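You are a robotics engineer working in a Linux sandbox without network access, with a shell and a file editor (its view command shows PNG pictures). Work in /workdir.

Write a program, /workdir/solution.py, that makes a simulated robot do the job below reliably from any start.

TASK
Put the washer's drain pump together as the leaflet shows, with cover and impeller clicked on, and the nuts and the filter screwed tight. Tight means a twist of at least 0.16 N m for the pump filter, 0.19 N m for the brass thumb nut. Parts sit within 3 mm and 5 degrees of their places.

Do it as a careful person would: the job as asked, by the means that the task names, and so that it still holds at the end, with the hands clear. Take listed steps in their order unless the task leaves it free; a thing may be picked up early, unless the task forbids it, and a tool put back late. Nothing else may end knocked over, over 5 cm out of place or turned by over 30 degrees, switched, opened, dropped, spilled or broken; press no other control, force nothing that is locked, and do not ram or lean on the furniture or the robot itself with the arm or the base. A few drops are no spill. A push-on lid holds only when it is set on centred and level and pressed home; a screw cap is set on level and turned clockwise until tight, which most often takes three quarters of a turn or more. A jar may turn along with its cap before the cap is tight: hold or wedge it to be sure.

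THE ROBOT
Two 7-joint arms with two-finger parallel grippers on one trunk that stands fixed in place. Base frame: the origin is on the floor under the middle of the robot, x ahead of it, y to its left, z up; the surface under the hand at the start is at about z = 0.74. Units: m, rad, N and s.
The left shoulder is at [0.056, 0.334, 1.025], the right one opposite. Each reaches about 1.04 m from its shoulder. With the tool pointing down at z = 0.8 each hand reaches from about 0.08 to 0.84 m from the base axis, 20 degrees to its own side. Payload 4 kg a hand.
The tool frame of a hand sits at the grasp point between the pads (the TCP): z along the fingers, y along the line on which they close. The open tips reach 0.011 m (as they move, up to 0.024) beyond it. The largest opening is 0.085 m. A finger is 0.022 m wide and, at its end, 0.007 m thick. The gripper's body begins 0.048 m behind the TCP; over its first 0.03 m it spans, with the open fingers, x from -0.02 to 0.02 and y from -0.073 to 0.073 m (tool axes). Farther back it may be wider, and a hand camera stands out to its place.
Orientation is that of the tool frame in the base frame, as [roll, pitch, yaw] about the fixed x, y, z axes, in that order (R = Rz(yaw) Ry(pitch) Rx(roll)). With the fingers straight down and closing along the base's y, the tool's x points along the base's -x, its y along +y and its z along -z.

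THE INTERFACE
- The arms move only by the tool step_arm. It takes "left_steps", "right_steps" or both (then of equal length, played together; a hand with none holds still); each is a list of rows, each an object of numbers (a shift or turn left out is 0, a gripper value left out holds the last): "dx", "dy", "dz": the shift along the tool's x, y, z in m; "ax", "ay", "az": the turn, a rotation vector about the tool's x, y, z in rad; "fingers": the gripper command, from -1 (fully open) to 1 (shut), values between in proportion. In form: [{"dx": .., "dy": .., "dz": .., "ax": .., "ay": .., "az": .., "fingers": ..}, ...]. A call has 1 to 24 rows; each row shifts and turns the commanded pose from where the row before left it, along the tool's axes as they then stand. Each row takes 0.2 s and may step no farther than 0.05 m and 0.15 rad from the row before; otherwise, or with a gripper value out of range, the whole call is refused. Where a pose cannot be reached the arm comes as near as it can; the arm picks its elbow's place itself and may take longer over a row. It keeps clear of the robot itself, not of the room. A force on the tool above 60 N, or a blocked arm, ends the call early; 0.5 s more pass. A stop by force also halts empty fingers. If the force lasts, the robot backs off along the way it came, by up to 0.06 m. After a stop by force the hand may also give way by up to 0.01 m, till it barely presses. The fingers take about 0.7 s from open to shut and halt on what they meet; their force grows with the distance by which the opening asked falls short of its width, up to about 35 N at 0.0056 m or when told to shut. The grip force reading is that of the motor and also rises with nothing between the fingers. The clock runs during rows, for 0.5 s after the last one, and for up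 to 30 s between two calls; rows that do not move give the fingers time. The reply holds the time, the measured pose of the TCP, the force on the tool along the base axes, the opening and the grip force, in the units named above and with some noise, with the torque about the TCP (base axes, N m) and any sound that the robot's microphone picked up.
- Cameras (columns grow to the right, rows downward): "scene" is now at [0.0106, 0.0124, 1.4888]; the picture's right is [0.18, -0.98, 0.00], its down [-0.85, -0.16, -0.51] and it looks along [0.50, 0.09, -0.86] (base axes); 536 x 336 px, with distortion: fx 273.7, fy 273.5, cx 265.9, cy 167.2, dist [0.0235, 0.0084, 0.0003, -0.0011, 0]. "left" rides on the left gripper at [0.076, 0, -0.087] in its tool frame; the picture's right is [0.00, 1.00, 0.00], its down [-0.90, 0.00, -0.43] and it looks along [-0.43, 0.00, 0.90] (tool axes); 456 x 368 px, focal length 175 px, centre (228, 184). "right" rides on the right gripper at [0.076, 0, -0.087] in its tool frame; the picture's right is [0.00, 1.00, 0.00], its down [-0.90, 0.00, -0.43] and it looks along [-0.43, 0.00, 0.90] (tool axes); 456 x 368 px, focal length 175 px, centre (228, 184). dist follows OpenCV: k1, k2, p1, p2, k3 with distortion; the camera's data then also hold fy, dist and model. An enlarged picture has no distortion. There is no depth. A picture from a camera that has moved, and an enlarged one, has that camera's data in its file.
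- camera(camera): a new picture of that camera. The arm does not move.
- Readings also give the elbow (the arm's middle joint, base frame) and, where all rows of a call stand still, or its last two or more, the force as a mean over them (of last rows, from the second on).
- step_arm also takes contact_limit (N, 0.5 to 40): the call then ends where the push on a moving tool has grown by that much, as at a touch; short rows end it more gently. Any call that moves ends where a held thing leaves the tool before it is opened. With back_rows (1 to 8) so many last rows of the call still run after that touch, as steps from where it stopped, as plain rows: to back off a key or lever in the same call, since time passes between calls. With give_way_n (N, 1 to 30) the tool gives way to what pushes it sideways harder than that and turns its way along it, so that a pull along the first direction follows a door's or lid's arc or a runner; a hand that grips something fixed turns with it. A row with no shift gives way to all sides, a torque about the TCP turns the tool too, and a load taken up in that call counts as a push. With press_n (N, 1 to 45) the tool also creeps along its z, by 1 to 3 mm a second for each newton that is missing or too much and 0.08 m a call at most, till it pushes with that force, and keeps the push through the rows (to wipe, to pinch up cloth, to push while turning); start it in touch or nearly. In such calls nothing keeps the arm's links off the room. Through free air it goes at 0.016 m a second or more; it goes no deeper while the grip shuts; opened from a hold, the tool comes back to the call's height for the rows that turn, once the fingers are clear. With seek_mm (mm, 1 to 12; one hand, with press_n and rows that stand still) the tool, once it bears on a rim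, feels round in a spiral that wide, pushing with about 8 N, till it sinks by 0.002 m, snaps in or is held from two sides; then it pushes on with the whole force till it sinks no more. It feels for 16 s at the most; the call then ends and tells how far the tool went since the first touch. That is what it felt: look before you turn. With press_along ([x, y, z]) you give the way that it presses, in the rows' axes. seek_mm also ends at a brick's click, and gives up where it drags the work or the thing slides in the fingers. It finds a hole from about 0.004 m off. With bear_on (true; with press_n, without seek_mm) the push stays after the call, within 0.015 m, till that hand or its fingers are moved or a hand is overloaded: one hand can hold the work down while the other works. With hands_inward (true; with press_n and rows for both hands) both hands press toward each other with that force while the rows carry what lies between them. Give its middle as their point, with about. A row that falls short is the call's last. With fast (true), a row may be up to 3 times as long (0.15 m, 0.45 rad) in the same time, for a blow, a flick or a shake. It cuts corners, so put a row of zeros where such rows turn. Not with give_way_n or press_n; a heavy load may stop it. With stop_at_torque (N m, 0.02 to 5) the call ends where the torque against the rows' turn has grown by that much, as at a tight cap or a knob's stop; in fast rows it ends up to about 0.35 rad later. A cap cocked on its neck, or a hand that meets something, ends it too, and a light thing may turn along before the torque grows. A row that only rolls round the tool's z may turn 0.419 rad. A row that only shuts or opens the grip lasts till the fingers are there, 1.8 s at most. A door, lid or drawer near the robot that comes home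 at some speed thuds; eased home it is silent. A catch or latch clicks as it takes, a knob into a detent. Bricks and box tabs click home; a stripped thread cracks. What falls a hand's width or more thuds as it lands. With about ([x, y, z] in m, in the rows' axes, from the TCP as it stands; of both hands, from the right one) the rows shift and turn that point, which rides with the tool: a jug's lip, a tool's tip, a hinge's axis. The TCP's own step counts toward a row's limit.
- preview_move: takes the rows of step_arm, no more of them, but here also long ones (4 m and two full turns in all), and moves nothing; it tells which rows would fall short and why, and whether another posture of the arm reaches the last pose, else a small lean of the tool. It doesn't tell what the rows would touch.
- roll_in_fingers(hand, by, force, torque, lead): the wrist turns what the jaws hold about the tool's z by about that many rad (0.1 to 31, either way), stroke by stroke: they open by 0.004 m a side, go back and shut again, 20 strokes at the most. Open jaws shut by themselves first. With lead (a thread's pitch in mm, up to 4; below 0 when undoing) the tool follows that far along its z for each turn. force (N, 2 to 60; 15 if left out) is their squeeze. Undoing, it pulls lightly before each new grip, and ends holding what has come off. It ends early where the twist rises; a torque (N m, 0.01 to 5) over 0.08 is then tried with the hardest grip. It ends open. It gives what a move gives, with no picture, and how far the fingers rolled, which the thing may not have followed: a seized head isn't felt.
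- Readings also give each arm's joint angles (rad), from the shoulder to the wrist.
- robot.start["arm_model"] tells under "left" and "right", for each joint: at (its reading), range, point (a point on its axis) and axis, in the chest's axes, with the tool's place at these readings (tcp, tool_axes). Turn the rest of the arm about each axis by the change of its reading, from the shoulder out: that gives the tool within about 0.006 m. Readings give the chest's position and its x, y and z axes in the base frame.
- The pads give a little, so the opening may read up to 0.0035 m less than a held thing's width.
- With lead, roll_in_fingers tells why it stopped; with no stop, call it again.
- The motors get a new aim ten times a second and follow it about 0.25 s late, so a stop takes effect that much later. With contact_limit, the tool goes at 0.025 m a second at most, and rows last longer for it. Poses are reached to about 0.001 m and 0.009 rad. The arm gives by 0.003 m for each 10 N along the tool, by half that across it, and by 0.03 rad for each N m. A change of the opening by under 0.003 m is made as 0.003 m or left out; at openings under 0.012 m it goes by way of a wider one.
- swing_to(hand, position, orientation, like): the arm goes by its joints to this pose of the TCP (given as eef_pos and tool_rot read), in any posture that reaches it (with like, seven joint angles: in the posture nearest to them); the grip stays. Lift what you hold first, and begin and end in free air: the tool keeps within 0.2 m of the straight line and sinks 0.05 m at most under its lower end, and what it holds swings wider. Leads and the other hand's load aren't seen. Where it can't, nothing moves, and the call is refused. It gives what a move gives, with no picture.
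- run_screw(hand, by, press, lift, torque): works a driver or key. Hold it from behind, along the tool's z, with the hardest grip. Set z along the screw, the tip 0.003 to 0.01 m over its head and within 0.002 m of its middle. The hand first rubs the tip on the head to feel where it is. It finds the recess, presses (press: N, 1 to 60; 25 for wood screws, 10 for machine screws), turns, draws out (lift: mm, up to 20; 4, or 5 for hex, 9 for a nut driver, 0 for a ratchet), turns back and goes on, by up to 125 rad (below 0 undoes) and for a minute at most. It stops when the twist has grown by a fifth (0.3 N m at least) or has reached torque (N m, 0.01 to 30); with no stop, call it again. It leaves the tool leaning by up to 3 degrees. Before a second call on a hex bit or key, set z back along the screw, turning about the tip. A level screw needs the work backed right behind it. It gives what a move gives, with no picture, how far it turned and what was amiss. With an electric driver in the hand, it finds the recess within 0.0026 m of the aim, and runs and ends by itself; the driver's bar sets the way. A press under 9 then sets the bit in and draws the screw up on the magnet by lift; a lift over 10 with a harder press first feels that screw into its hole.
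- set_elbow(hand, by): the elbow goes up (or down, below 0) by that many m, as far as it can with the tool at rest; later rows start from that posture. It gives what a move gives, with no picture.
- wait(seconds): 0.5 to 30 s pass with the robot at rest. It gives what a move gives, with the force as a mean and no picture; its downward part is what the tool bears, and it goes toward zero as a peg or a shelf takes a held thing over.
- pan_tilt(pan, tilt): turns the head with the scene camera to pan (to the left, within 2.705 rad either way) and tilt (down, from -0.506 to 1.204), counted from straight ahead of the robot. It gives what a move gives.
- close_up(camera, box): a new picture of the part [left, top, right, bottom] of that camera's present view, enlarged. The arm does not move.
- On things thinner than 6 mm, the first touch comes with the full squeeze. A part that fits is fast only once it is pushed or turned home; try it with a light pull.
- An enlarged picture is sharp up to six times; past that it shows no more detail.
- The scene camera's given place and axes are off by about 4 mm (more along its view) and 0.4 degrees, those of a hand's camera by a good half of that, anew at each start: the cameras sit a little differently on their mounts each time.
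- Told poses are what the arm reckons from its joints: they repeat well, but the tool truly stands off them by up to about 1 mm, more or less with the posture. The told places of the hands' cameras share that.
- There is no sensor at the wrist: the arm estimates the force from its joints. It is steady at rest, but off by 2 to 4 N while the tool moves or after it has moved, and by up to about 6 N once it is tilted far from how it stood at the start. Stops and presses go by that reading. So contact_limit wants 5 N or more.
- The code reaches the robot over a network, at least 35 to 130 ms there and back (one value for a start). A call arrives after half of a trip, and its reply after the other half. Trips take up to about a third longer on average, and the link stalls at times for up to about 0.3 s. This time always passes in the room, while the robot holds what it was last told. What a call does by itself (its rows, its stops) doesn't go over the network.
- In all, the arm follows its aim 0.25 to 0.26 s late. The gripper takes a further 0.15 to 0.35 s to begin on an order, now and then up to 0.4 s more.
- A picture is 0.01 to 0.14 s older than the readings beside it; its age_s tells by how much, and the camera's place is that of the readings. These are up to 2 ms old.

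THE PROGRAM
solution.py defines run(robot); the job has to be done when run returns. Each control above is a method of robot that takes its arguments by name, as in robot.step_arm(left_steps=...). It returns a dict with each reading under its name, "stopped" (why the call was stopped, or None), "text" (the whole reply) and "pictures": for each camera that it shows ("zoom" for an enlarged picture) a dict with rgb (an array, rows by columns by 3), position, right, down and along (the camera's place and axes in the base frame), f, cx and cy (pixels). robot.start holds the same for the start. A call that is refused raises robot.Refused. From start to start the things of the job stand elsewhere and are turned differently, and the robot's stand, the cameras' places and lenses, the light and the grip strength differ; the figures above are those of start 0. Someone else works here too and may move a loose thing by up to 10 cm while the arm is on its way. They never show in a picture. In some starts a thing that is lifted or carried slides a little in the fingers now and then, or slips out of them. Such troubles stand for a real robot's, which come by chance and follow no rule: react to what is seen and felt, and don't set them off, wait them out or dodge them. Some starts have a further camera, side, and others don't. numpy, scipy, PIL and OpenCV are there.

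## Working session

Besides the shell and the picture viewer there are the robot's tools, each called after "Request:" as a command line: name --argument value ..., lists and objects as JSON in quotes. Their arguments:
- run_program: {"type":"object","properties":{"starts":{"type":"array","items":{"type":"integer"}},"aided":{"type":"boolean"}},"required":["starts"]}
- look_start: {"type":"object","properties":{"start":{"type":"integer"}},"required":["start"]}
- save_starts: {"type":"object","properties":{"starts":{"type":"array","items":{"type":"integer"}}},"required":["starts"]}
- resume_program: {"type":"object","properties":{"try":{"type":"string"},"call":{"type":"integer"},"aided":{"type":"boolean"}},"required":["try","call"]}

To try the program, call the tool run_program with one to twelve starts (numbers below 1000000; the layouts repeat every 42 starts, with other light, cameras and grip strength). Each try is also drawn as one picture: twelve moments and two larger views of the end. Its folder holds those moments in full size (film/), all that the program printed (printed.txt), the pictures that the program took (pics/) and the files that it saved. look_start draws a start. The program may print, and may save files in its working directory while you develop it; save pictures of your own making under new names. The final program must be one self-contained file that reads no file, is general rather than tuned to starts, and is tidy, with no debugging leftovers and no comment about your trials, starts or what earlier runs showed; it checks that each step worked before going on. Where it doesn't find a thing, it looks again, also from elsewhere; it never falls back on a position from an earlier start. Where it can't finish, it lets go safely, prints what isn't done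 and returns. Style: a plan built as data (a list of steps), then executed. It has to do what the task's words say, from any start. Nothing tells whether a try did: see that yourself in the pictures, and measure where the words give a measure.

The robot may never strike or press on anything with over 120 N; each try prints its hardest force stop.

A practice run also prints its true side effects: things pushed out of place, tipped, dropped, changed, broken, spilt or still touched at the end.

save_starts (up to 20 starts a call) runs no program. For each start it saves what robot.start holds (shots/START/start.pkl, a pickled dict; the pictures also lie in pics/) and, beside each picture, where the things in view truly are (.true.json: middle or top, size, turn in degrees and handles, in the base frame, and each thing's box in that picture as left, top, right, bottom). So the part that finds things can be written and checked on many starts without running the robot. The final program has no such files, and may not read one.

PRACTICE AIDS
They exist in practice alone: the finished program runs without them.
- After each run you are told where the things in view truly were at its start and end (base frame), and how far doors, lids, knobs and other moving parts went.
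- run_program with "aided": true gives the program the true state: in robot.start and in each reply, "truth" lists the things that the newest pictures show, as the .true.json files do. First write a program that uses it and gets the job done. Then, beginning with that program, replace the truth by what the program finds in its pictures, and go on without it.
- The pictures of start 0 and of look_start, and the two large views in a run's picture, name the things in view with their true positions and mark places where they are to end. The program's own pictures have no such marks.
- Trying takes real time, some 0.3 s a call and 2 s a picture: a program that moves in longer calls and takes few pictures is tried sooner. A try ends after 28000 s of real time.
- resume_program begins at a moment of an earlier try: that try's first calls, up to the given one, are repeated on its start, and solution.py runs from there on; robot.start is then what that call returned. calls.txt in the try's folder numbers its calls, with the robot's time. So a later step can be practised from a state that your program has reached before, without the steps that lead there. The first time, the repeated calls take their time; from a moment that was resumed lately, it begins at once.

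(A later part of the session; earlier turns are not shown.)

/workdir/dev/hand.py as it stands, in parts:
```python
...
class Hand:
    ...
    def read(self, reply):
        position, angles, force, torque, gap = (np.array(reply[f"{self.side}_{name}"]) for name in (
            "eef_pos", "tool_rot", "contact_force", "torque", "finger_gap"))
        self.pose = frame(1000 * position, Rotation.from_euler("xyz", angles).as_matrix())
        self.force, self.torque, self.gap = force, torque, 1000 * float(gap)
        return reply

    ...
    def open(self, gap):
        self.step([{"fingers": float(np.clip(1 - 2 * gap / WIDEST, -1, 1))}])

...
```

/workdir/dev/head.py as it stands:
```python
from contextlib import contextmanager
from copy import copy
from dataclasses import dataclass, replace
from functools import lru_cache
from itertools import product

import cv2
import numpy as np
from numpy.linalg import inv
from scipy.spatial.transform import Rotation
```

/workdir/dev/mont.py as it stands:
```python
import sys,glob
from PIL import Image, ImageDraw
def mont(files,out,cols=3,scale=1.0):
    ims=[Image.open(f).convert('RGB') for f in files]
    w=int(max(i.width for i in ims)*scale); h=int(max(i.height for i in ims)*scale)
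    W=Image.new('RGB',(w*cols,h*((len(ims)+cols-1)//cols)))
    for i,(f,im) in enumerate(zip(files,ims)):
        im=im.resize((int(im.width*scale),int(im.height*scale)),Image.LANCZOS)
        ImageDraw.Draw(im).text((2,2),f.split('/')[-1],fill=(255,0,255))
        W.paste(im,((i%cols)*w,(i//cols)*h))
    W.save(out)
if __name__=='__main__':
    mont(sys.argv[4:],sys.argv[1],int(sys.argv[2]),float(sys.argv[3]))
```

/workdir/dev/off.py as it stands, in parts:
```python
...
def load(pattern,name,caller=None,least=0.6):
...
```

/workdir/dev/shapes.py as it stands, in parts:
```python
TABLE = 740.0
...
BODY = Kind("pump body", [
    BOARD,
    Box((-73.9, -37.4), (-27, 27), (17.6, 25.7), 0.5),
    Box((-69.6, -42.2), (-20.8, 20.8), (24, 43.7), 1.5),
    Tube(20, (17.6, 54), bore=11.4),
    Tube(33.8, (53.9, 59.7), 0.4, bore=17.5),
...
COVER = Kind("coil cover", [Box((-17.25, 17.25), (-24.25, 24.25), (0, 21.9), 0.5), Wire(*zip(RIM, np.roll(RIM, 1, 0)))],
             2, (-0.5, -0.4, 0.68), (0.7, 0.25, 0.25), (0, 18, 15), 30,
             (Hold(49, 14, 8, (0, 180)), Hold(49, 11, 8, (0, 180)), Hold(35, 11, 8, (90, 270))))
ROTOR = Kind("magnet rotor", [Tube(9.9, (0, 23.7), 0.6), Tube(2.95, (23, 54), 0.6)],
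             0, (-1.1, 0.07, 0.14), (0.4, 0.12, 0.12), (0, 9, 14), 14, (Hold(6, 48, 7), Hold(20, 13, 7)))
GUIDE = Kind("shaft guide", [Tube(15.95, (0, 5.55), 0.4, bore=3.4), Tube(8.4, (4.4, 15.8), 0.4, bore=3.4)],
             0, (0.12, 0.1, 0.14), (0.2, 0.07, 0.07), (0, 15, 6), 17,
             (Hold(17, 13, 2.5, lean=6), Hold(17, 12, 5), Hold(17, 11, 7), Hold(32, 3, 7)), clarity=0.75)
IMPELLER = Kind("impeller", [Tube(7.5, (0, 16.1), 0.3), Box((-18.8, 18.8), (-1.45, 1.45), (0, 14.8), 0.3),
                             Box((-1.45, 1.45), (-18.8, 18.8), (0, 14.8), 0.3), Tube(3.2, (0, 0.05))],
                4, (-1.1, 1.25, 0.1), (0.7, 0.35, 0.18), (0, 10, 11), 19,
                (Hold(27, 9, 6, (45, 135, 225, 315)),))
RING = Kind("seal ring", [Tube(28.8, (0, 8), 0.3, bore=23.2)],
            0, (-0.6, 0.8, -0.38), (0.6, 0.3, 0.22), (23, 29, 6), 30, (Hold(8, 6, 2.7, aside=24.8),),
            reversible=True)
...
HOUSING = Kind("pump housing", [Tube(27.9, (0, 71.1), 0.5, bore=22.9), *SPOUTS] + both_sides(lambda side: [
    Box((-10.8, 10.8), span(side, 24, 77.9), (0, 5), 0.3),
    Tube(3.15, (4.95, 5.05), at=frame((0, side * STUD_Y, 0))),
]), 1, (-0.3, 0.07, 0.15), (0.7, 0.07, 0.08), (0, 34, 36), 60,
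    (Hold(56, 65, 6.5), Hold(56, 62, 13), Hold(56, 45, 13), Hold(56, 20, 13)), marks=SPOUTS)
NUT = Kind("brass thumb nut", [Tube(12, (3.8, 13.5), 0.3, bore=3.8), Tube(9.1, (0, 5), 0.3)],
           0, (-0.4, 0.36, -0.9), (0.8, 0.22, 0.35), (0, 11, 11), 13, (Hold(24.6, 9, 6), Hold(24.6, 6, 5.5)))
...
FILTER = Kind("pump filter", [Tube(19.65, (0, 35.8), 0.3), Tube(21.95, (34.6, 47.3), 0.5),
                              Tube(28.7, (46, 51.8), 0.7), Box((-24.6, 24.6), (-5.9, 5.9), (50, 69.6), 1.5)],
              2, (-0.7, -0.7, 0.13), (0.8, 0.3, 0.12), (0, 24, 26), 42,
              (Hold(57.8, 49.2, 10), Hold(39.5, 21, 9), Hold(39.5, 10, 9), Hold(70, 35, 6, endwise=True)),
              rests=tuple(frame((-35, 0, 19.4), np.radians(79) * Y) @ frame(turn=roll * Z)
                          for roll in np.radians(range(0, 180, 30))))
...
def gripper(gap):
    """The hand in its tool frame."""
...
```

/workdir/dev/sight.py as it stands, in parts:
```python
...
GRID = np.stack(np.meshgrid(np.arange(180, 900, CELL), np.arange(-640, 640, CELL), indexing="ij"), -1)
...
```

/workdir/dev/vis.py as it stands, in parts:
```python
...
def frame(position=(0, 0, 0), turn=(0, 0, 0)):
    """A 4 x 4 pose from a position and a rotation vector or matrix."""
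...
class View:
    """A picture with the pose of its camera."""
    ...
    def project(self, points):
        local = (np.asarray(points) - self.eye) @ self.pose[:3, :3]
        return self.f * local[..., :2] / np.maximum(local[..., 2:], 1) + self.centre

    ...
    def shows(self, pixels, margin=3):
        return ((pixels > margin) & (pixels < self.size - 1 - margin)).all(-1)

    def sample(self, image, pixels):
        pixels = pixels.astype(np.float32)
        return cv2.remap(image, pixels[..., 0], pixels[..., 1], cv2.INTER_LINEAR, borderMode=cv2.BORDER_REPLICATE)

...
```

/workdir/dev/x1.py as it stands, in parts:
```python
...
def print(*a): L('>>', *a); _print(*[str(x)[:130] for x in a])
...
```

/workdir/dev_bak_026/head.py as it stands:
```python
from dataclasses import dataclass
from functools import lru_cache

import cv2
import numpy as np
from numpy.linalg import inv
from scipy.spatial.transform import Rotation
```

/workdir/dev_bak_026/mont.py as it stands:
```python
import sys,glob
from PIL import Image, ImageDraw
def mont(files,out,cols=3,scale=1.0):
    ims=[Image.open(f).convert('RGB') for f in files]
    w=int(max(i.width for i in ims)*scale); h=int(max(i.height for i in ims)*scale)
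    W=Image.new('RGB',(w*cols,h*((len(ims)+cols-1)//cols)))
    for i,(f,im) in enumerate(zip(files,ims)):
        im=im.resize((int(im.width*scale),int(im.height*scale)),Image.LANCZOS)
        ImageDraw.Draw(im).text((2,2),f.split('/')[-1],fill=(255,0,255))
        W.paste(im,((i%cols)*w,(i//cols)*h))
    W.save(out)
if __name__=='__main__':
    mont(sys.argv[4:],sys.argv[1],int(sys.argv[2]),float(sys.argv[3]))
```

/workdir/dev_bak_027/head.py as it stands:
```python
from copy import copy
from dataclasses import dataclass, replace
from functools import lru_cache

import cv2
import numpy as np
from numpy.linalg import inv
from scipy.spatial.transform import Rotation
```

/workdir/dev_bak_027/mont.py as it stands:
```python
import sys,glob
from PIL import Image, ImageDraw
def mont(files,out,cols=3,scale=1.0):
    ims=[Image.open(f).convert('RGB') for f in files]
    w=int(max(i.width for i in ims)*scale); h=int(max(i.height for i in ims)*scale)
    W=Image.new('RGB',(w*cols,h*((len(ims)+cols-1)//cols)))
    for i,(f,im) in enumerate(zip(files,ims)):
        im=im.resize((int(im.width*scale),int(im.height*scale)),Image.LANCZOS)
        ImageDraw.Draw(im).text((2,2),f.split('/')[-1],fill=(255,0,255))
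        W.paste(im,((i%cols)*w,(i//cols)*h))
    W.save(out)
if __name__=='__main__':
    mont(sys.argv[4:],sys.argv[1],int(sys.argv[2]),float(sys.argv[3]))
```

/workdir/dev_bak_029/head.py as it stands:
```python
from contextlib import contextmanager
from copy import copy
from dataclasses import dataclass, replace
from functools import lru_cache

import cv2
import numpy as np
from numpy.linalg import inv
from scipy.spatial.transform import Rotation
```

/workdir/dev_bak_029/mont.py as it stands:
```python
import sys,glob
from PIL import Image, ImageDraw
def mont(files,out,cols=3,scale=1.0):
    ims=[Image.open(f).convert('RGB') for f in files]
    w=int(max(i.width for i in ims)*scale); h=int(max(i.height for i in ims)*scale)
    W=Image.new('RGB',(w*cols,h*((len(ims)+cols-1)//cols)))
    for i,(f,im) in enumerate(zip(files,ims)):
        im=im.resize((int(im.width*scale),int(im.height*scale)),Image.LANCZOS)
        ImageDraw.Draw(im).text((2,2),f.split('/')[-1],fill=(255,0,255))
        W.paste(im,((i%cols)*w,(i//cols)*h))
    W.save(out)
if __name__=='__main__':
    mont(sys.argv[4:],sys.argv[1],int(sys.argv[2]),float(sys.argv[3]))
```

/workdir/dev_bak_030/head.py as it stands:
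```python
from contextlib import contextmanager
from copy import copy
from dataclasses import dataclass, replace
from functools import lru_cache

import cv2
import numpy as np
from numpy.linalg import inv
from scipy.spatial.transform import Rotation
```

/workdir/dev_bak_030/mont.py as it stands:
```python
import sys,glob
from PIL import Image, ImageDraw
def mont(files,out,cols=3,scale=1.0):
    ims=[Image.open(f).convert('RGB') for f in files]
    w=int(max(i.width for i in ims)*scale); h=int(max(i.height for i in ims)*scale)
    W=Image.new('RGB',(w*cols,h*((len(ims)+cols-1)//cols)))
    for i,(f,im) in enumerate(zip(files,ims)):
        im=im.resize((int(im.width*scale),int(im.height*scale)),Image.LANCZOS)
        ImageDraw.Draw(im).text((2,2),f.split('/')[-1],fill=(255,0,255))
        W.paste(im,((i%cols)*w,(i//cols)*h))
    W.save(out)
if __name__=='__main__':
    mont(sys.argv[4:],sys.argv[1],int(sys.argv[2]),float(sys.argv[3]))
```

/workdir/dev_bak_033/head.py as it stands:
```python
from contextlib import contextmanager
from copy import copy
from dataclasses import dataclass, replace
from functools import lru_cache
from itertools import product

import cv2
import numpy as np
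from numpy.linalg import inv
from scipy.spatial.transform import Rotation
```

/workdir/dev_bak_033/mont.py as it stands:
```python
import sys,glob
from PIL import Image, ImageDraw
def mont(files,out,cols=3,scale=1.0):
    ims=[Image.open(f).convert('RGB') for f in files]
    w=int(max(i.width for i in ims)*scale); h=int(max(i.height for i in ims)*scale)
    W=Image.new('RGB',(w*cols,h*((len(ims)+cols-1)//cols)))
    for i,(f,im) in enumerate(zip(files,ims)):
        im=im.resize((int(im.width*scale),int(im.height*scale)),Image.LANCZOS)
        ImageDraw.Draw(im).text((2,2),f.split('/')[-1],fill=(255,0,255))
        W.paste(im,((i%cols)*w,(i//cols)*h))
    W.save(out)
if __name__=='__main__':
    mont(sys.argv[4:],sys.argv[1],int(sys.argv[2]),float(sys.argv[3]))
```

```bash
cd /workdir/runs/033_start26; grep -n "^#" log.txt | cut -c1-110 | head -60; python3 /workdir/dev/mont.py /tmp/m.png 4 0.8 pics/000_scene.png pics/000_left.png pics/007_zoom.png pics/008_zoom.png pics/009_zoom.png pics/029_zoom.png pics/030_zoom.png pics/041_zoom.png pics/042_zoom.png pics/043_zoom.png pics/048_zoom.png pics/049_zoom.png
```

```text
1:#1 t8 swing l n0  p[400.3 300.2 259.5] h0 f[0.3 0.1 0.3] tz-0.230 g85.3/0 j[-0.2  0.   1.1 -0.1] 
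2:#2 t16 swing r n0  p[ 399.6 -299.9  260.1] h-0 f[ 0.5  0.1 -0.2] tz-0.080 g85.3/0 j[-0.2  0.   1.1 -0.1] 
3:#3 t18 step_ l n7  p[599.7 219.1 220. ] h-0 f[-2.1  0.8  0.8] tz-0.180 g85.3/0 j[-0.2  0.1  1.3 -0.3] 
4:#4 t18 step_ l n1  p[599.4 219.2 220.1] h-0 f[-2.   0.8  0.7] tz-0.170 g85.3/0 j[-0.2  0.1  1.3 -0.3] 
6:#8 t22 step_ r n7  p[ 600.7 -220.   219.5] h0 f[ 1.9 -0.7  0.1] tz-0.140 g85.3/0 j[-0.2  0.1  1.3 -0.3] 
7:#9 t23 step_ r n1  p[ 600.3 -220.4  219.7] h0 f[ 1.7 -0.7  0.1] tz-0.150 g85.3/0 j[-0.2  0.1  1.3 -0.3] 
14:#18 t34 step_ l n7  p[398.7 220.1 220.2] h-0 f[-0.4  1.  -0.2] tz0.160 g85.3/0 j[-0.3  0.1  1.  -0.4] 
15:#19 t35 step_ l n1  p[399.1 220.  220.1] h-0 f[-0.6  1.  -0.2] tz0.170 g85.3/0 j[-0.3  0.1  1.  -0.4] 
16:#22 t38 step_ r n7  p[ 399.4 -219.9  220.3] h0 f[0.3 1.  0. ] tz0.050 g85.3/0 j[-0.2  0.1  1.  -0.4] 
17:#23 t39 step_ r n1  p[ 399.8 -220.   220.2] h0 f[0.2 1.  0. ] tz0.030 g85.3/0 j[-0.2  0.1  1.  -0.4] 
20:#28 t43 step_ l n7  p[499.8 400.2 220.1] h-0 f[-1.2 -1.2 -0.1] tz-0.020 g85.3/0 j[-0.1  0.1  1.1  0.1] 
21:#29 t44 step_ l n1  p[499.9 400.1 220.1] h-0 f[-1.2 -1.1 -0.1] tz-0.020 g85.3/0 j[-0.1  0.1  1.1  0.1] 
22:#32 t47 step_ r n7  p[ 499.6 -400.5  219.8] h0 f[1.  0.9 0.6] tz0.070 g85.3/0 j[-0.1  0.1  1.1  0.1] 
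23:#33 t48 step_ r n1  p[ 499.5 -400.   219.7] h0 f[0.9 0.9 0.6] tz0.060 g85.3/0 j[-0.1  0.1  1.1  0.1] 
26:#38 t56 step_ l n11  p[520.6  39.7 220.1] h-0 f[-1.1  0.4 -0.2] tz0.020 g85.3/0 j[-0.2  0.1  1.3 -0.6] 
27:#39 t57 step_ l n1  p[520.5  39.7 220.1] h-0 f[-1.1  0.4 -0.1] tz0.010 g85.3/0 j[-0.2  0.1  1.3 -0.6] 
28:#42 t61 step_ l n12  p[379.2 429.3 261. ] h-0 f[0.4 0.3 0.4] tz0.010 g85.3/0 j[-0.  -0.   1.1  0.3] 
29:#43 t64 step_ r n11  p[520.5 -39.8 219.8] h0 f[-0.7 -0.1 -1.1] tz0.140 g85.3/0 j[-0.2  0.1  1.3 -0.6] 
30:#44 t64 step_ r n1  p[520.4 -39.5 219.9] h0 f[-0.7 -0.1 -1.1] tz0.140 g85.3/0 j[-0.2  0.1  1.3 -0.6] 
34:#50 t71 step_ r n12  p[ 380.3 -430.3  259.8] h-0 f[-0.1 -0.7  0.9] tz0.060 g85.3/0 j[ 0.  -0.   1.1  0.3] 
35:#51 t74 step_ l n10  p[680.  300.5 219.1] h-0 f[-1.2 -1.2  0.2] tz0.100 g85.3/0 j[-0.   0.   1.4 -0.1] 
36:#52 t75 step_ l n1  p[679.8 300.7 219.3] h-0 f[-1.2 -1.3  0.1] tz0.100 g85.3/0 j[-0.   0.   1.4 -0.1] 
37:#55 t78 step_ r n10  p[ 680.7 -299.7  219.7] h0 f[1.5 0.1 0.9] tz0.150 g85.3/0 j[-0.1  0.   1.4 -0.1] 
38:#56 t79 step_ r n1  p[ 680.3 -300.   219.7] h0 f[1.4 0.1 0.7] tz0.120 g85.3/0 j[-0.1  0.   1.4 -0.1] 
39:#59 t83 step_ l n11  p[299.2 259.  219.9] h-0 f[-0.8  1.5  0.2] tz0.000 g85.3/0 j[-0.1  0.   1.  -0.3] 
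40:#60 t83 step_ l n1  p[300.  258.9 220. ] h-0 f[-0.8  1.5  0.2] tz0.000 g85.3/0 j[-0.1  0.   1.  -0.3] 
41:#63 t87 step_ r n11  p[ 299.6 -261.1  219.7] h0 f[ 0.8 -1.9 -0.3] tz0.000 g85.3/0 j[-0.2 -0.   1.  -0.3] 
42:#64 t88 step_ r n1  p[ 300.2 -261.   220.1] h-0 f[ 0.8 -1.9 -0.3] tz0.010 g85.3/0 j[-0.2 -0.   1.  -0.3] 
43:#67 t91 step_ l n1  p[300.  258.9 220. ] h-0 f[0.  0.5 1.1] tz0.010 g85.3/0 j[-0.1  0.   1.  -0.3] 
44:#68 t94 step_ l n8  p[516.9 376.5 150.9] h-3 f[-0.1 -0.2  0.9] tz0.070 g85.3/0 j[-0.   0.   0.9  0.1] 
45:#70 t95 step_ l n6  p[507.2 225.8 151.4] h-4 f[-1.8  0.9  0.2] tz-0.040 g85.3/0 j[-0.1  0.   0.9 -0.2] 
48:#73 t119 step_ l n1  p[507.1 225.6 151.4] h-4 f[-1.7  1.  -0.4] tz-0.050 g63.1/0 j[-0.1  0.   0.9 -0.2] 
49:#74 t121 step_ l n7  p[577.7 312.   55.1] h27 f[0.8 0.3 0.8] tz-0.040 g63.1/0 j[ 0.1 -0.1  0.8 -0.4] 
51:#76 t122 step_ l n1  p[577.1 312.   54.8] h27 f[-0.1 -0.1  0.2] tz-0.020 g63.1/0 j[ 0.1 -0.1  0.8 -0.4] 
52:#77 t124 step_ l n7 {'contact_limit': 8} p[577.2 312.4  26.6] h27 f[-1.  -0.4  0.6] tz0.190 g63.1/0 j[ 0.1 
53:#78 t124 step_ l n1  p[577.5 312.3  27.1] h27 f[-1.  -0.3  0.6] tz0.190 g63.1/0 j[ 0.1 -0.1  0.7 -0.4] 
54:#79 t126 step_ l n1  p[577.9 312.2  27.5] h27 f[-0.8 -0.4  1.1] tz0.160 g48.9/40 j[ 0.1 -0.1  0.7 -0.4] 
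55:#80 t130 step_ l n16  p[594.6 119.   77.2] h0 f[-1.7  1.5  0.4] tz0.040 g48.9/40 j[-0.   0.   0.9 -0.4] 
59:#83 t132 step_ l n1  p[592.5 120.7  74.7] h0 f[-2.4  0.1 -0.3] tz0.030 g48.9/40 j[-0.   0.   1.  -0.4] 
60:#84 t132 step_ l n1  p[593.9 120.8  74.7] h0 f[-1.8 -0.5 -0.7] tz0.060 g48.9/40 j[-0.   0.   1.  -0.4] 
61:#85 t135 step_ l n8 {'contact_limit': 8} p[594.1 120.3  54.8] h0 f[-0.4  0.2  4.9] tz0.210 g48.9/40 j[-0.  
63:#86 t136 step_ l n1  p[594.  120.3  54.8] h0 f[ 0.6 -0.6  0.1] tz0.190 g56.8/0 j[-0.   0.   0.9 -0.4] 
64:#87 t137 step_ l n1  p[593.9 120.1  84.4] h0 f[-1.4  0.3  1. ] tz0.090 g56.8/0 j[-0.   0.   1.  -0.4] 
67:#89 t139 step_ l n1  p[594.  120.   84.3] h0 f[-1.3  0.5  1.3] tz0.100 g0.0/28 j[-0.   0.   1.  -0.4] 
68:#90 t141 step_ l n6  p[594.7 119.9 100.4] h-30 f[-0.8  0.7  0.1] tz-0.010 g0.0/29 j[-0.1  0.1  1.   0.1] 
70:#92 t143 step_ l n2  p[593.7 119.9  82.2] h-30 f[-1.5  0.8 -0.5] tz0.210 g0.0/29 j[-0.1  0.1  1.   0.1] 
71:#93 t144 step_ l n1  p[593.9 119.8  83.8] h-30 f[-2.2 -0.1  0.7] tz0.180 g0.0/28 j[-0.1  0.1  1.   0.1] 
72:#94 t144 step_ l n1  p[593.9 119.8  83.6] h-30 f[-2.2  0.   0.6] tz0.180 g0.0/29 j[-0.1  0.1  1.   0.1] 
73:#95 t146 step_ l n7 {'contact_limit': 6} p[593.4 119.8  73. ] h-30 f[-2.4 -0.6  1.5] tz0.080 g0.0/30 j[-0.1
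74:#96 t148 step_ l n5 {'press_n': 28} p[593.2 119.3  71.4] h-30 f[-9.8  3.2 27.2] tz0.050 g0.0/30 j[-0.1  0.1
75:#97 t149 step_ l n2  p[593.  119.8 100.4] h-30 f[-3.1  0.1 -0.4] tz0.010 g0.0/28 j[-0.1  0.1  1.   0.1] 
77:#98 t151 step_ l n6  p[600.5 221.  218.9] h-0 f[-2.1  0.5  0.4] tz-0.030 g0.0/28 j[-0.   0.   1.3 -0.2] 
78:#99 t152 step_ l n1  p[600.5 221.3 219.2] h0 f[-0.2  0.   0.1] tz-0.010 g85.3/0 j[-0.   0.   1.3 -0.2] 
79:#102 t155 step_ r n9  p[ 600.7 -220.3  220.6] h0 f[-1.3 -1.3 -0.2] tz0.020 g85.3/0 j[-0.1  0.1  1.3 -0.2] 
80:#103 t156 step_ r n1  p[ 600.2 -220.5  220.5] h0 f[-1.1 -1.3 -0.3] tz0.020 g85.3/0 j[-0.1  0.1  1.3 -0.2] 
81:#106 t159 step_ l n7  p[399.9 219.6 220.5] h0 f[-0.9  0.6  0. ] tz0.250 g85.3/0 j[-0.1  0.   1.  -0.3] 
82:#107 t160 step_ l n1  p[400.1 219.7 220.4] h0 f[-0.9  0.7  0. ] tz0.270 g85.3/0 j[-0.1  0.   1.  -0.3] 
83:#110 t162 step_ r n7  p[ 399.9 -220.1  220.2] h-0 f[ 1.5 -0.8 -0.6] tz0.070 g85.3/0 j[-0.1  0.   1.  -0.3] 
84:#111 t163 step_ r n1  p[ 399.7 -220.1  220.2] h0 f[ 1.6 -0.7 -0.6] tz0.070 g85.3/0 j[-0.1  0.   1.  -0.3] 
85:#114 t166 step_ l n7  p[500.  400.2 220.4] h0 f[-0.3  0.1  0.1] tz0.040 g85.3/0 j[ 0.1 -0.   1.1  0.2] 
```

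View /tmp/m.png

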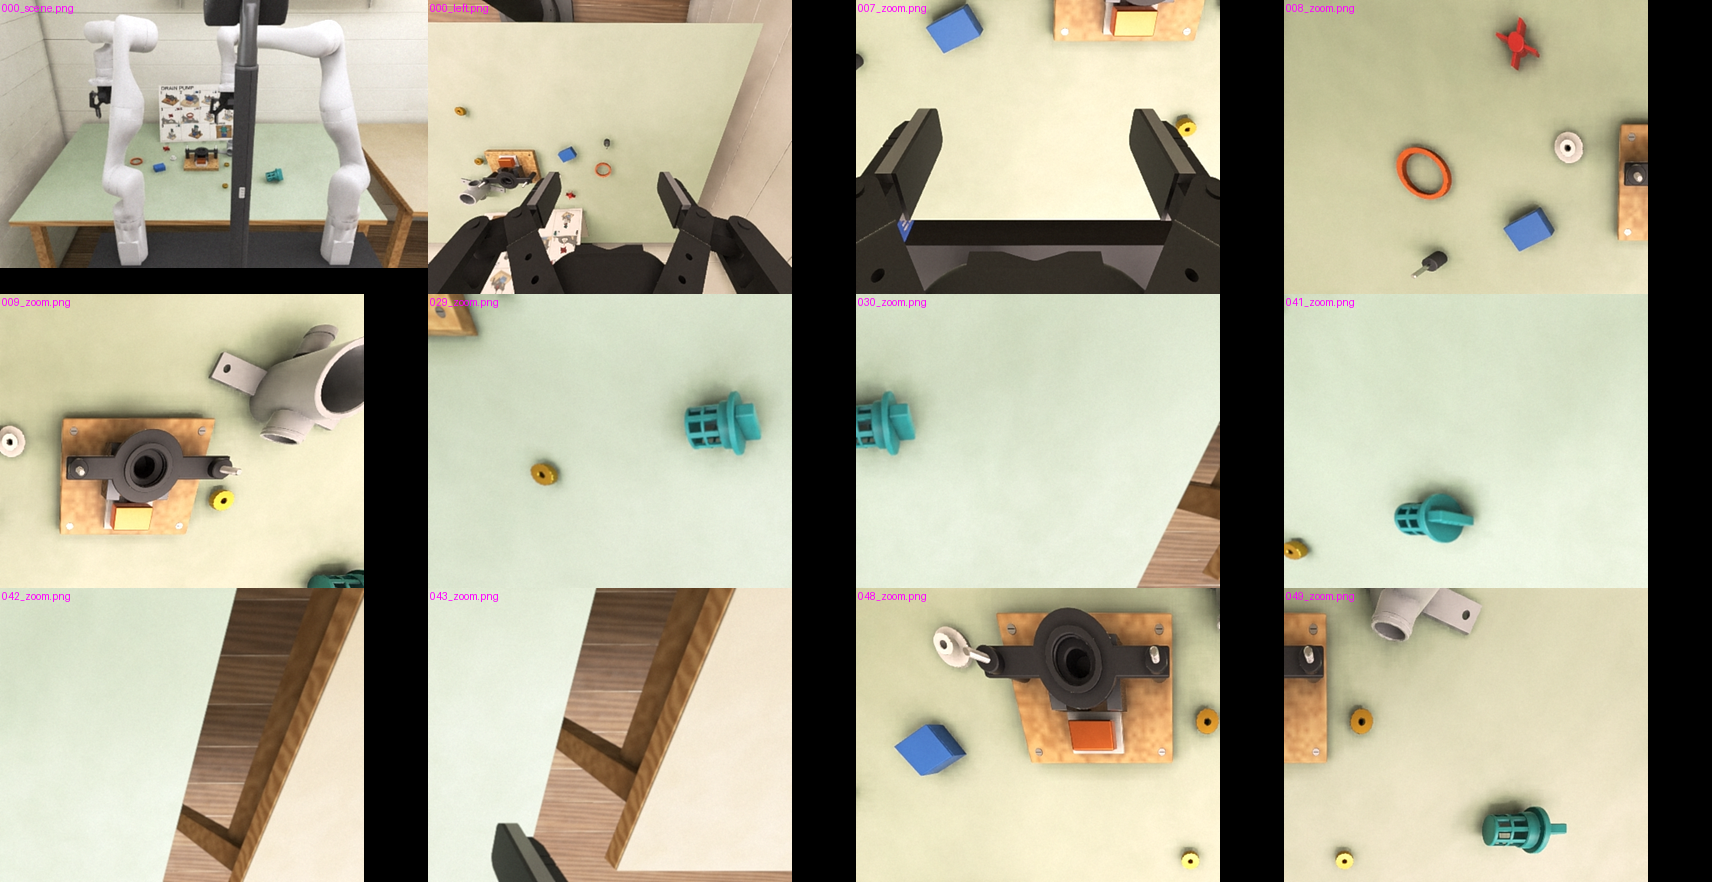

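```bash
cd /workdir; cat dev/off.py; ls runs/033_start26 | grep -v "^fit\|^fallen"; cat runs/033_start26/pics/008_zoom.json; head -c 1500 runs/033_start26/calls.txt; ls shots | head -50
```

```text
import sys,pickle,json,glob,time
sys.path.insert(0,'/workdir/dev')
from meas import *
np.set_printoptions(precision=2,suppress=True,linewidth=170)
exec(open('/workdir/dev/shapes.py').read())
STARTS=[0,1,2,3,5,8,9,11,12,14,16,19]
def survey(s): return pickle.load(open(f'/workdir/runs/008_start{s}/survey.pkl','rb'))
def truths(s):
    d={}
    for f in sorted(glob.glob(f'/workdir/shots/{s}/pics/*.true.json')):
        for t in json.load(open(f))['things']: d[(t['name'].split()[-1],tuple(t['centre']))]=t
    return [(k[0],t) for k,t in d.items()]
def toolpose(r,side): return frame(np.array(r[side+'_eef_pos'])*1000,Rotation.from_euler('xyz',r[side+'_tool_rot']).as_matrix())
exec(open('/workdir/dev/sight.py').read())
KINDS=dict(body=BODY,housing=HOUSING,filter=FILTER,cover=COVER,ring=RING,impeller=IMPELLER,guide=GUIDE,nut=NUT,rotor=ROTOR)
def calib(d,side):
    v=View(d['pic']); tool=toolpose(d['r'],side)
    g=np.arange(-7,7.1,0.7); sh=np.array([(a,b,c) for a in g for b in g for c in np.arange(-9,9.1,1.5)])@v.pose[:3,:3].T
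    p=search(PADS,[tool],sh,v,0.8)
    p,share=fit(PADS,p,[v],v.pose,[3,3,4,.001,.001,.004],reach=1.0)
    return inv(v.told)@tool@inv(p)@v.told
def views(s):
    S=survey(s); out=[]
    for side in('left','right'):
        C=calib(S[side,0,2],side)
        for k in (1,0):
            for j in (0,1):
                d=S[side,k,j]; out.append(View(d['pic'],C,[(gripper(85),toolpose(d['r'],side))]))
    return out
def load(pattern,name,caller=None,least=0.6):
    out=[]
    for f in sorted(glob.glob(pattern)):
        d=pickle.load(open(f,'rb'))
        if d['name']!=name or d['share']<least or (caller and caller not in d['caller']): continue
        c=d['cam']; pic=dict(position=c[:3,3]/1000,right=c[:3,0],down=c[:3,1],along=c[:3,2],f=d['f'],cx=d['centre'][0]+.5,cy=d['centre'][1]+.5,rgb=cv2.imdecode(d['png'],1))
        v=View(pic,covers=[(gripper(round(d['gap'])),d['tool'])]); v.known=[(KINDS[n].solids,p) for n,p in d['others']]; v.others=v.known+list(v.covers); v.d=d; v.file=f
        out.append(v)
    return out
calls.txt
film
film.png
log.txt
pics
printed.txt
solution.py
state_done0.txt
{"position": [0.6742, 0.2183, 1.0464], "right": [-0.0031, -1.0, -0.0031], "down": [-0.9029, 0.0015, 0.4297], "along": [-0.4297, 0.0042, -0.9029], "f": 306.3, "cx": 399.5, "cy": 322.4, "age_s": 0.034}1 7.7 s swing_to
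2 15.5 s swing_to
3 17.6 s step_arm
4 18.4 s step_arm
5 18.5 s close_up
6 18.7 s close_up
7 18.8 s close_up
8 21.9 s step_arm
9 22.6 s step_arm
10 22.7 s close_up
11 22.8 s close_up
12 22.9 s close_up
13 23.1 s close_up
14 24.2 s close_up
15 25.7 s close_up
16 27.4 s close_up
17 31.7 s close_up
18 34.0 s step_arm
19 34.8 s step_arm
20 34.8 s close_up
21 34.9 s close_up
22 37.9 s step_arm
23 38.6 s step_arm
24 38.6 s close_up
25 38.7 s close_up
26 39.0 s close_up
27 41.3 s close_up
28 43.3 s step_arm
29 44.1 s step_arm
30 44.1 s close_up
31 44.2 s close_up
32 46.8 s step_arm
33 47.6 s step_arm
34 47.6 s close_up
35 47.7 s close_up
36 48.0 s close_up
37 50.3 s close_up
38 56.1 s step_arm
39 56.9 s step_arm
40 56.9 s close_up
41 57.0 s close_up
42 60.8 s step_arm
43 63.7 s step_arm
44 64.5 s step_arm
45 64.5 s close_up
46 64.6 s close_up
47 64.9 s close_up
48 67.0 s close_up
49 67.9 s close_up
50 71.2 s step_arm
51 73.9 s step_arm
52 74.6 s step_arm
53 74.7 s close_up
54 74.7 s close_up
55 78.0 s step_arm
56 78.8 s step_arm
57 78.8 s close_up
58 78.9 s close_up
59 82.6 s step_arm
60 83.3 s step_arm
61 83.4 s close_up
62 83.5 s close_up
63 86.9 s step_arm
64 87.6 s step_arm
65 87.7 s close_up
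66 87.7 s close_up
67 91.4 s step_arm
68 93.5 s step_arm
69 93.6 s close_up
70 95.3 s step_arm
71 95.4 s close_up
72 117.5 s preview_move
73 118.7 s step_arm
74 120.6 s step_arm
75 120.7 s close_up
76 121.5 s step_arm
77 123.5 s step_arm
78 124.2 s step_arm
79 125.9 s step_a0
1
10
11
12
13
14
15
16
17
18
19
2
3
4
5
6
7
8
9
```

Request:
save_starts --starts '[20,21,22,23,24,25,26,27,28,29,30,31]'

```text
shots/20: start.pkl, pics/000_scene.true.json, pics/000_right.true.json, pics/000_left.true.json
shots/21: start.pkl, pics/000_scene.true.json, pics/000_right.true.json, pics/000_left.true.json
shots/22: start.pkl, pics/000_scene.true.json, pics/000_right.true.json, pics/000_left.true.json
shots/23: start.pkl, pics/000_scene.true.json, pics/000_right.true.json, pics/000_left.true.json
shots/24: start.pkl, pics/000_scene.true.json, pics/000_right.true.json, pics/000_left.true.json
shots/25: start.pkl, pics/000_scene.true.json, pics/000_right.true.json, pics/000_left.true.json, pics/000_side.true.json
shots/26: start.pkl, pics/000_scene.true.json, pics/000_right.true.json, pics/000_left.true.json
shots/27: start.pkl, pics/000_scene.true.json, pics/000_right.true.json, pics/000_left.true.json, pics/000_side.true.json
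shots/28: start.pkl, pics/000_scene.true.json, pics/000_right.true.json, pics/000_left.true.json
shots/29: start.pkl, pics/000_scene.true.json, pics/000_right.true.json, pics/000_left.true.json
shots/30: start.pkl, pics/000_scene.true.json, pics/000_right.true.json, pics/000_left.true.json
shots/31: start.pkl, pics/000_scene.true.json, pics/000_right.true.json, pics/000_left.true.json
```

```bash
cd /workdir/dev; cat > /tmp/t20.py <<'EOF'
import glob, json, sys, re
exec(open('/workdir/dev/head.py').read())
for m in ('vis','shapes','sight'): exec(open(f'/workdir/dev/{m}.py').read())
np.set_printoptions(precision=2,suppress=True,linewidth=170)
KINDS=dict(body=BODY,housing=HOUSING,filter=FILTER,cover=COVER,ring=RING,impeller=IMPELLER,guide=GUIDE,nut=NUT,rotor=ROTOR)
def truths(s):
    d={}
    for f in sorted(glob.glob(f'/workdir/shots/{s}/pics/*.true.json')):
        for t in json.load(open(f))['things']: d[(t['name'],tuple(t.get('centre') or ()))]=t
    return [(k[0],1000*np.array(k[1])) for k in d if k[1]]
def overviews(run, n=8):
    out=[]
    for f in sorted(glob.glob(f'/workdir/runs/{run}/pics/*_zoom.json'),key=lambda f:int(f.split('/')[-1].split('_')[0])):
        j=json.load(open(f))
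        if abs(j['f']/175-1/.57)<0.12 and j['cy']>300 and abs(j['position'][2]-1.047)<.005 and abs(abs(j['cx']-228)-172)<6:
            j['rgb']=cv2.imread(f[:-4]+'png')[...,::-1]; v=View(j); v.file=f
            tool=frame(v.eye+(-76,0,-87))@frame(turn=np.pi*X); v.covers=[(gripper(85),tool)]
            out.append(v)
            if len(out)>=n: break
    return out
RUNS={int(r.split('start')[1]):r.split('/')[-1] for r in sorted(glob.glob('/workdir/runs/0[23][0-9]_start*')) if int(r.split('/')[-1][:3])>=27 and int(r.split('/')[-1][:3]) not in (28,31)}
if __name__=='__main__':
  print(truths(26))
  for s,run in sorted(RUNS.items()):
    vs=overviews(run,4); line=[]
    for v in vs:
        px=v.project(np.dstack([GRID,np.full(GRID.shape[:2],TABLE)])); ok=v.shows(px)&(np.abs(GRID[...,1])<450)&(GRID[...,0]>250)&(GRID[...,0]<850)
        c=np.log(v.sample(v.rgb,px)[ok]+8); m=np.median(c,0); line.append(f"{np.exp(m[1]):.0f} {m[0]-m[1]:+.2f} {m[2]-m[1]:+.2f}")
    print(s,' | '.join(line))
EOF
python3 /tmp/t20.py
```

```text
[('magnet rotor', array([535., 444., 767.])), ('shaft guide', array([673., 257., 748.])), ('seal ring', array([645., 429., 744.])), ('pump housing', array([718., -29., 776.])), ('coil cover', array([578., 312., 751.])), ('impeller', array([763., 300., 748.])), ('pump filter', array([ 486., -199.,  766.])), ('brass thumb nut', array([607.,   2., 747.])), ('brass thumb nut', array([436.,  16., 747.]))]
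0 193 -0.04 -0.18 | 203 -0.02 -0.16 | 218 -0.09 -0.11 | 225 -0.09 -0.06
1 207 -0.05 -0.16 | 211 -0.04 -0.15 | 218 -0.04 -0.12 | 231 -0.05 -0.10
2 221 -0.05 -0.20 | 227 -0.02 -0.18 | 195 +0.01 -0.17 | 177 -0.00 -0.15
3 187 -0.09 -0.11 | 212 -0.06 -0.11 | 224 -0.11 -0.08 | 251 -0.10 -0.06
4 196 -0.04 -0.16 | 186 -0.02 -0.15 | 205 -0.03 -0.13 | 199 -0.04 -0.11
5 199 -0.04 -0.16 | 222 -0.02 -0.13 | 213 +0.00 -0.13 | 211 +0.00 -0.11
6 206 -0.09 -0.11 | 225 -0.07 -0.10 | 208 -0.09 -0.09 | 240 -0.10 -0.06
7 218 -0.14 -0.12 | 218 -0.12 -0.11 | 201 -0.02 -0.16 | 244 -0.04 -0.10
8 186 -0.07 -0.14 | 193 -0.05 -0.13 | 202 -0.04 -0.13 | 211 -0.04 -0.10
9 192 -0.02 -0.18 | 192 +0.00 -0.16 | 193 -0.05 -0.09 | 230 -0.06 -0.07
10 194 -0.03 -0.20 | 193 +0.01 -0.17 | 204 +0.02 -0.14 | 216 -0.00 -0.11
11 189 -0.09 -0.18 | 197 -0.06 -0.16 | 210 -0.06 -0.15 | 190 -0.06 -0.13
12 171 -0.03 -0.18 | 175 -0.01 -0.16 | 232 -0.05 -0.13 | 226 -0.06 -0.12
13 195 -0.07 -0.11 | 195 -0.05 -0.10 | 202 -0.08 -0.08 | 219 -0.08 -0.05
14 189 -0.03 -0.16 | 201 -0.01 -0.13 | 215 -0.04 -0.11 | 215 -0.05 -0.10
15 218 -0.09 -0.11 | 205 -0.07 -0.10 | 210 -0.09 -0.11 | 206 -0.06 -0.11
16 188 -0.05 -0.15 | 195 -0.03 -0.13 | 224 -0.03 -0.11 | 230 -0.03 -0.09
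17 226 -0.07 -0.15 | 202 -0.05 -0.11 | 228 -0.06 -0.10 | 233 -0.07 -0.10
18 205 -0.04 -0.17 | 229 -0.03 -0.15 | 210 -0.08 -0.11 | 238 -0.08 -0.08
19 208 -0.09 -0.12 | 199 -0.08 -0.10 | 186 -0.08 -0.09 | 191 -0.08 -0.06
20 186 -0.05 -0.21 | 186 -0.02 -0.19 | 202 -0.02 -0.17 | 205 -0.03 -0.15
21 202 -0.01 -0.20 | 204 -0.00 -0.18 | 213 -0.03 -0.16 | 220 -0.02 -0.12
22 204 -0.06 -0.17 | 205 -0.03 -0.16 | 196 -0.02 -0.14 | 207 -0.03 -0.11
23 207 -0.05 -0.14 | 237 -0.02 -0.11 | 228 -0.02 -0.07 | 225 -0.04 -0.07
24 196 -0.14 -0.10 | 218 -0.11 -0.08 | 217 -0.06 -0.14 | 217 -0.06 -0.11
25 187 -0.08 -0.11 | 197 -0.05 -0.09 | 215 -0.01 -0.12 | 215 -0.02 -0.09
26 206 +0.02 -0.21 | 228 +0.05 -0.18 | 229 -0.03 -0.10 | 250 -0.04 -0.10
27 202 -0.07 -0.14 | 226 -0.04 -0.10 | 234 -0.05 -0.10 | 189 -0.06 -0.08
28 192 -0.06 -0.11 | 219 -0.07 -0.08 | 216 -0.06 -0.10 | 220 -0.06 -0.09
29 190 -0.01 -0.18 | 184 +0.01 -0.15 | 260 -0.02 -0.14 | 263 -0.00 -0.00
30 162 -0.08 -0.08 | 176 -0.05 -0.07 | 177 -0.06 -0.07 | 232 -0.09 -0.06
31 187 -0.03 -0.16 | 223 -0.01 -0.12 | 220 -0.03 -0.07 | 219 -0.04 -0.06
```

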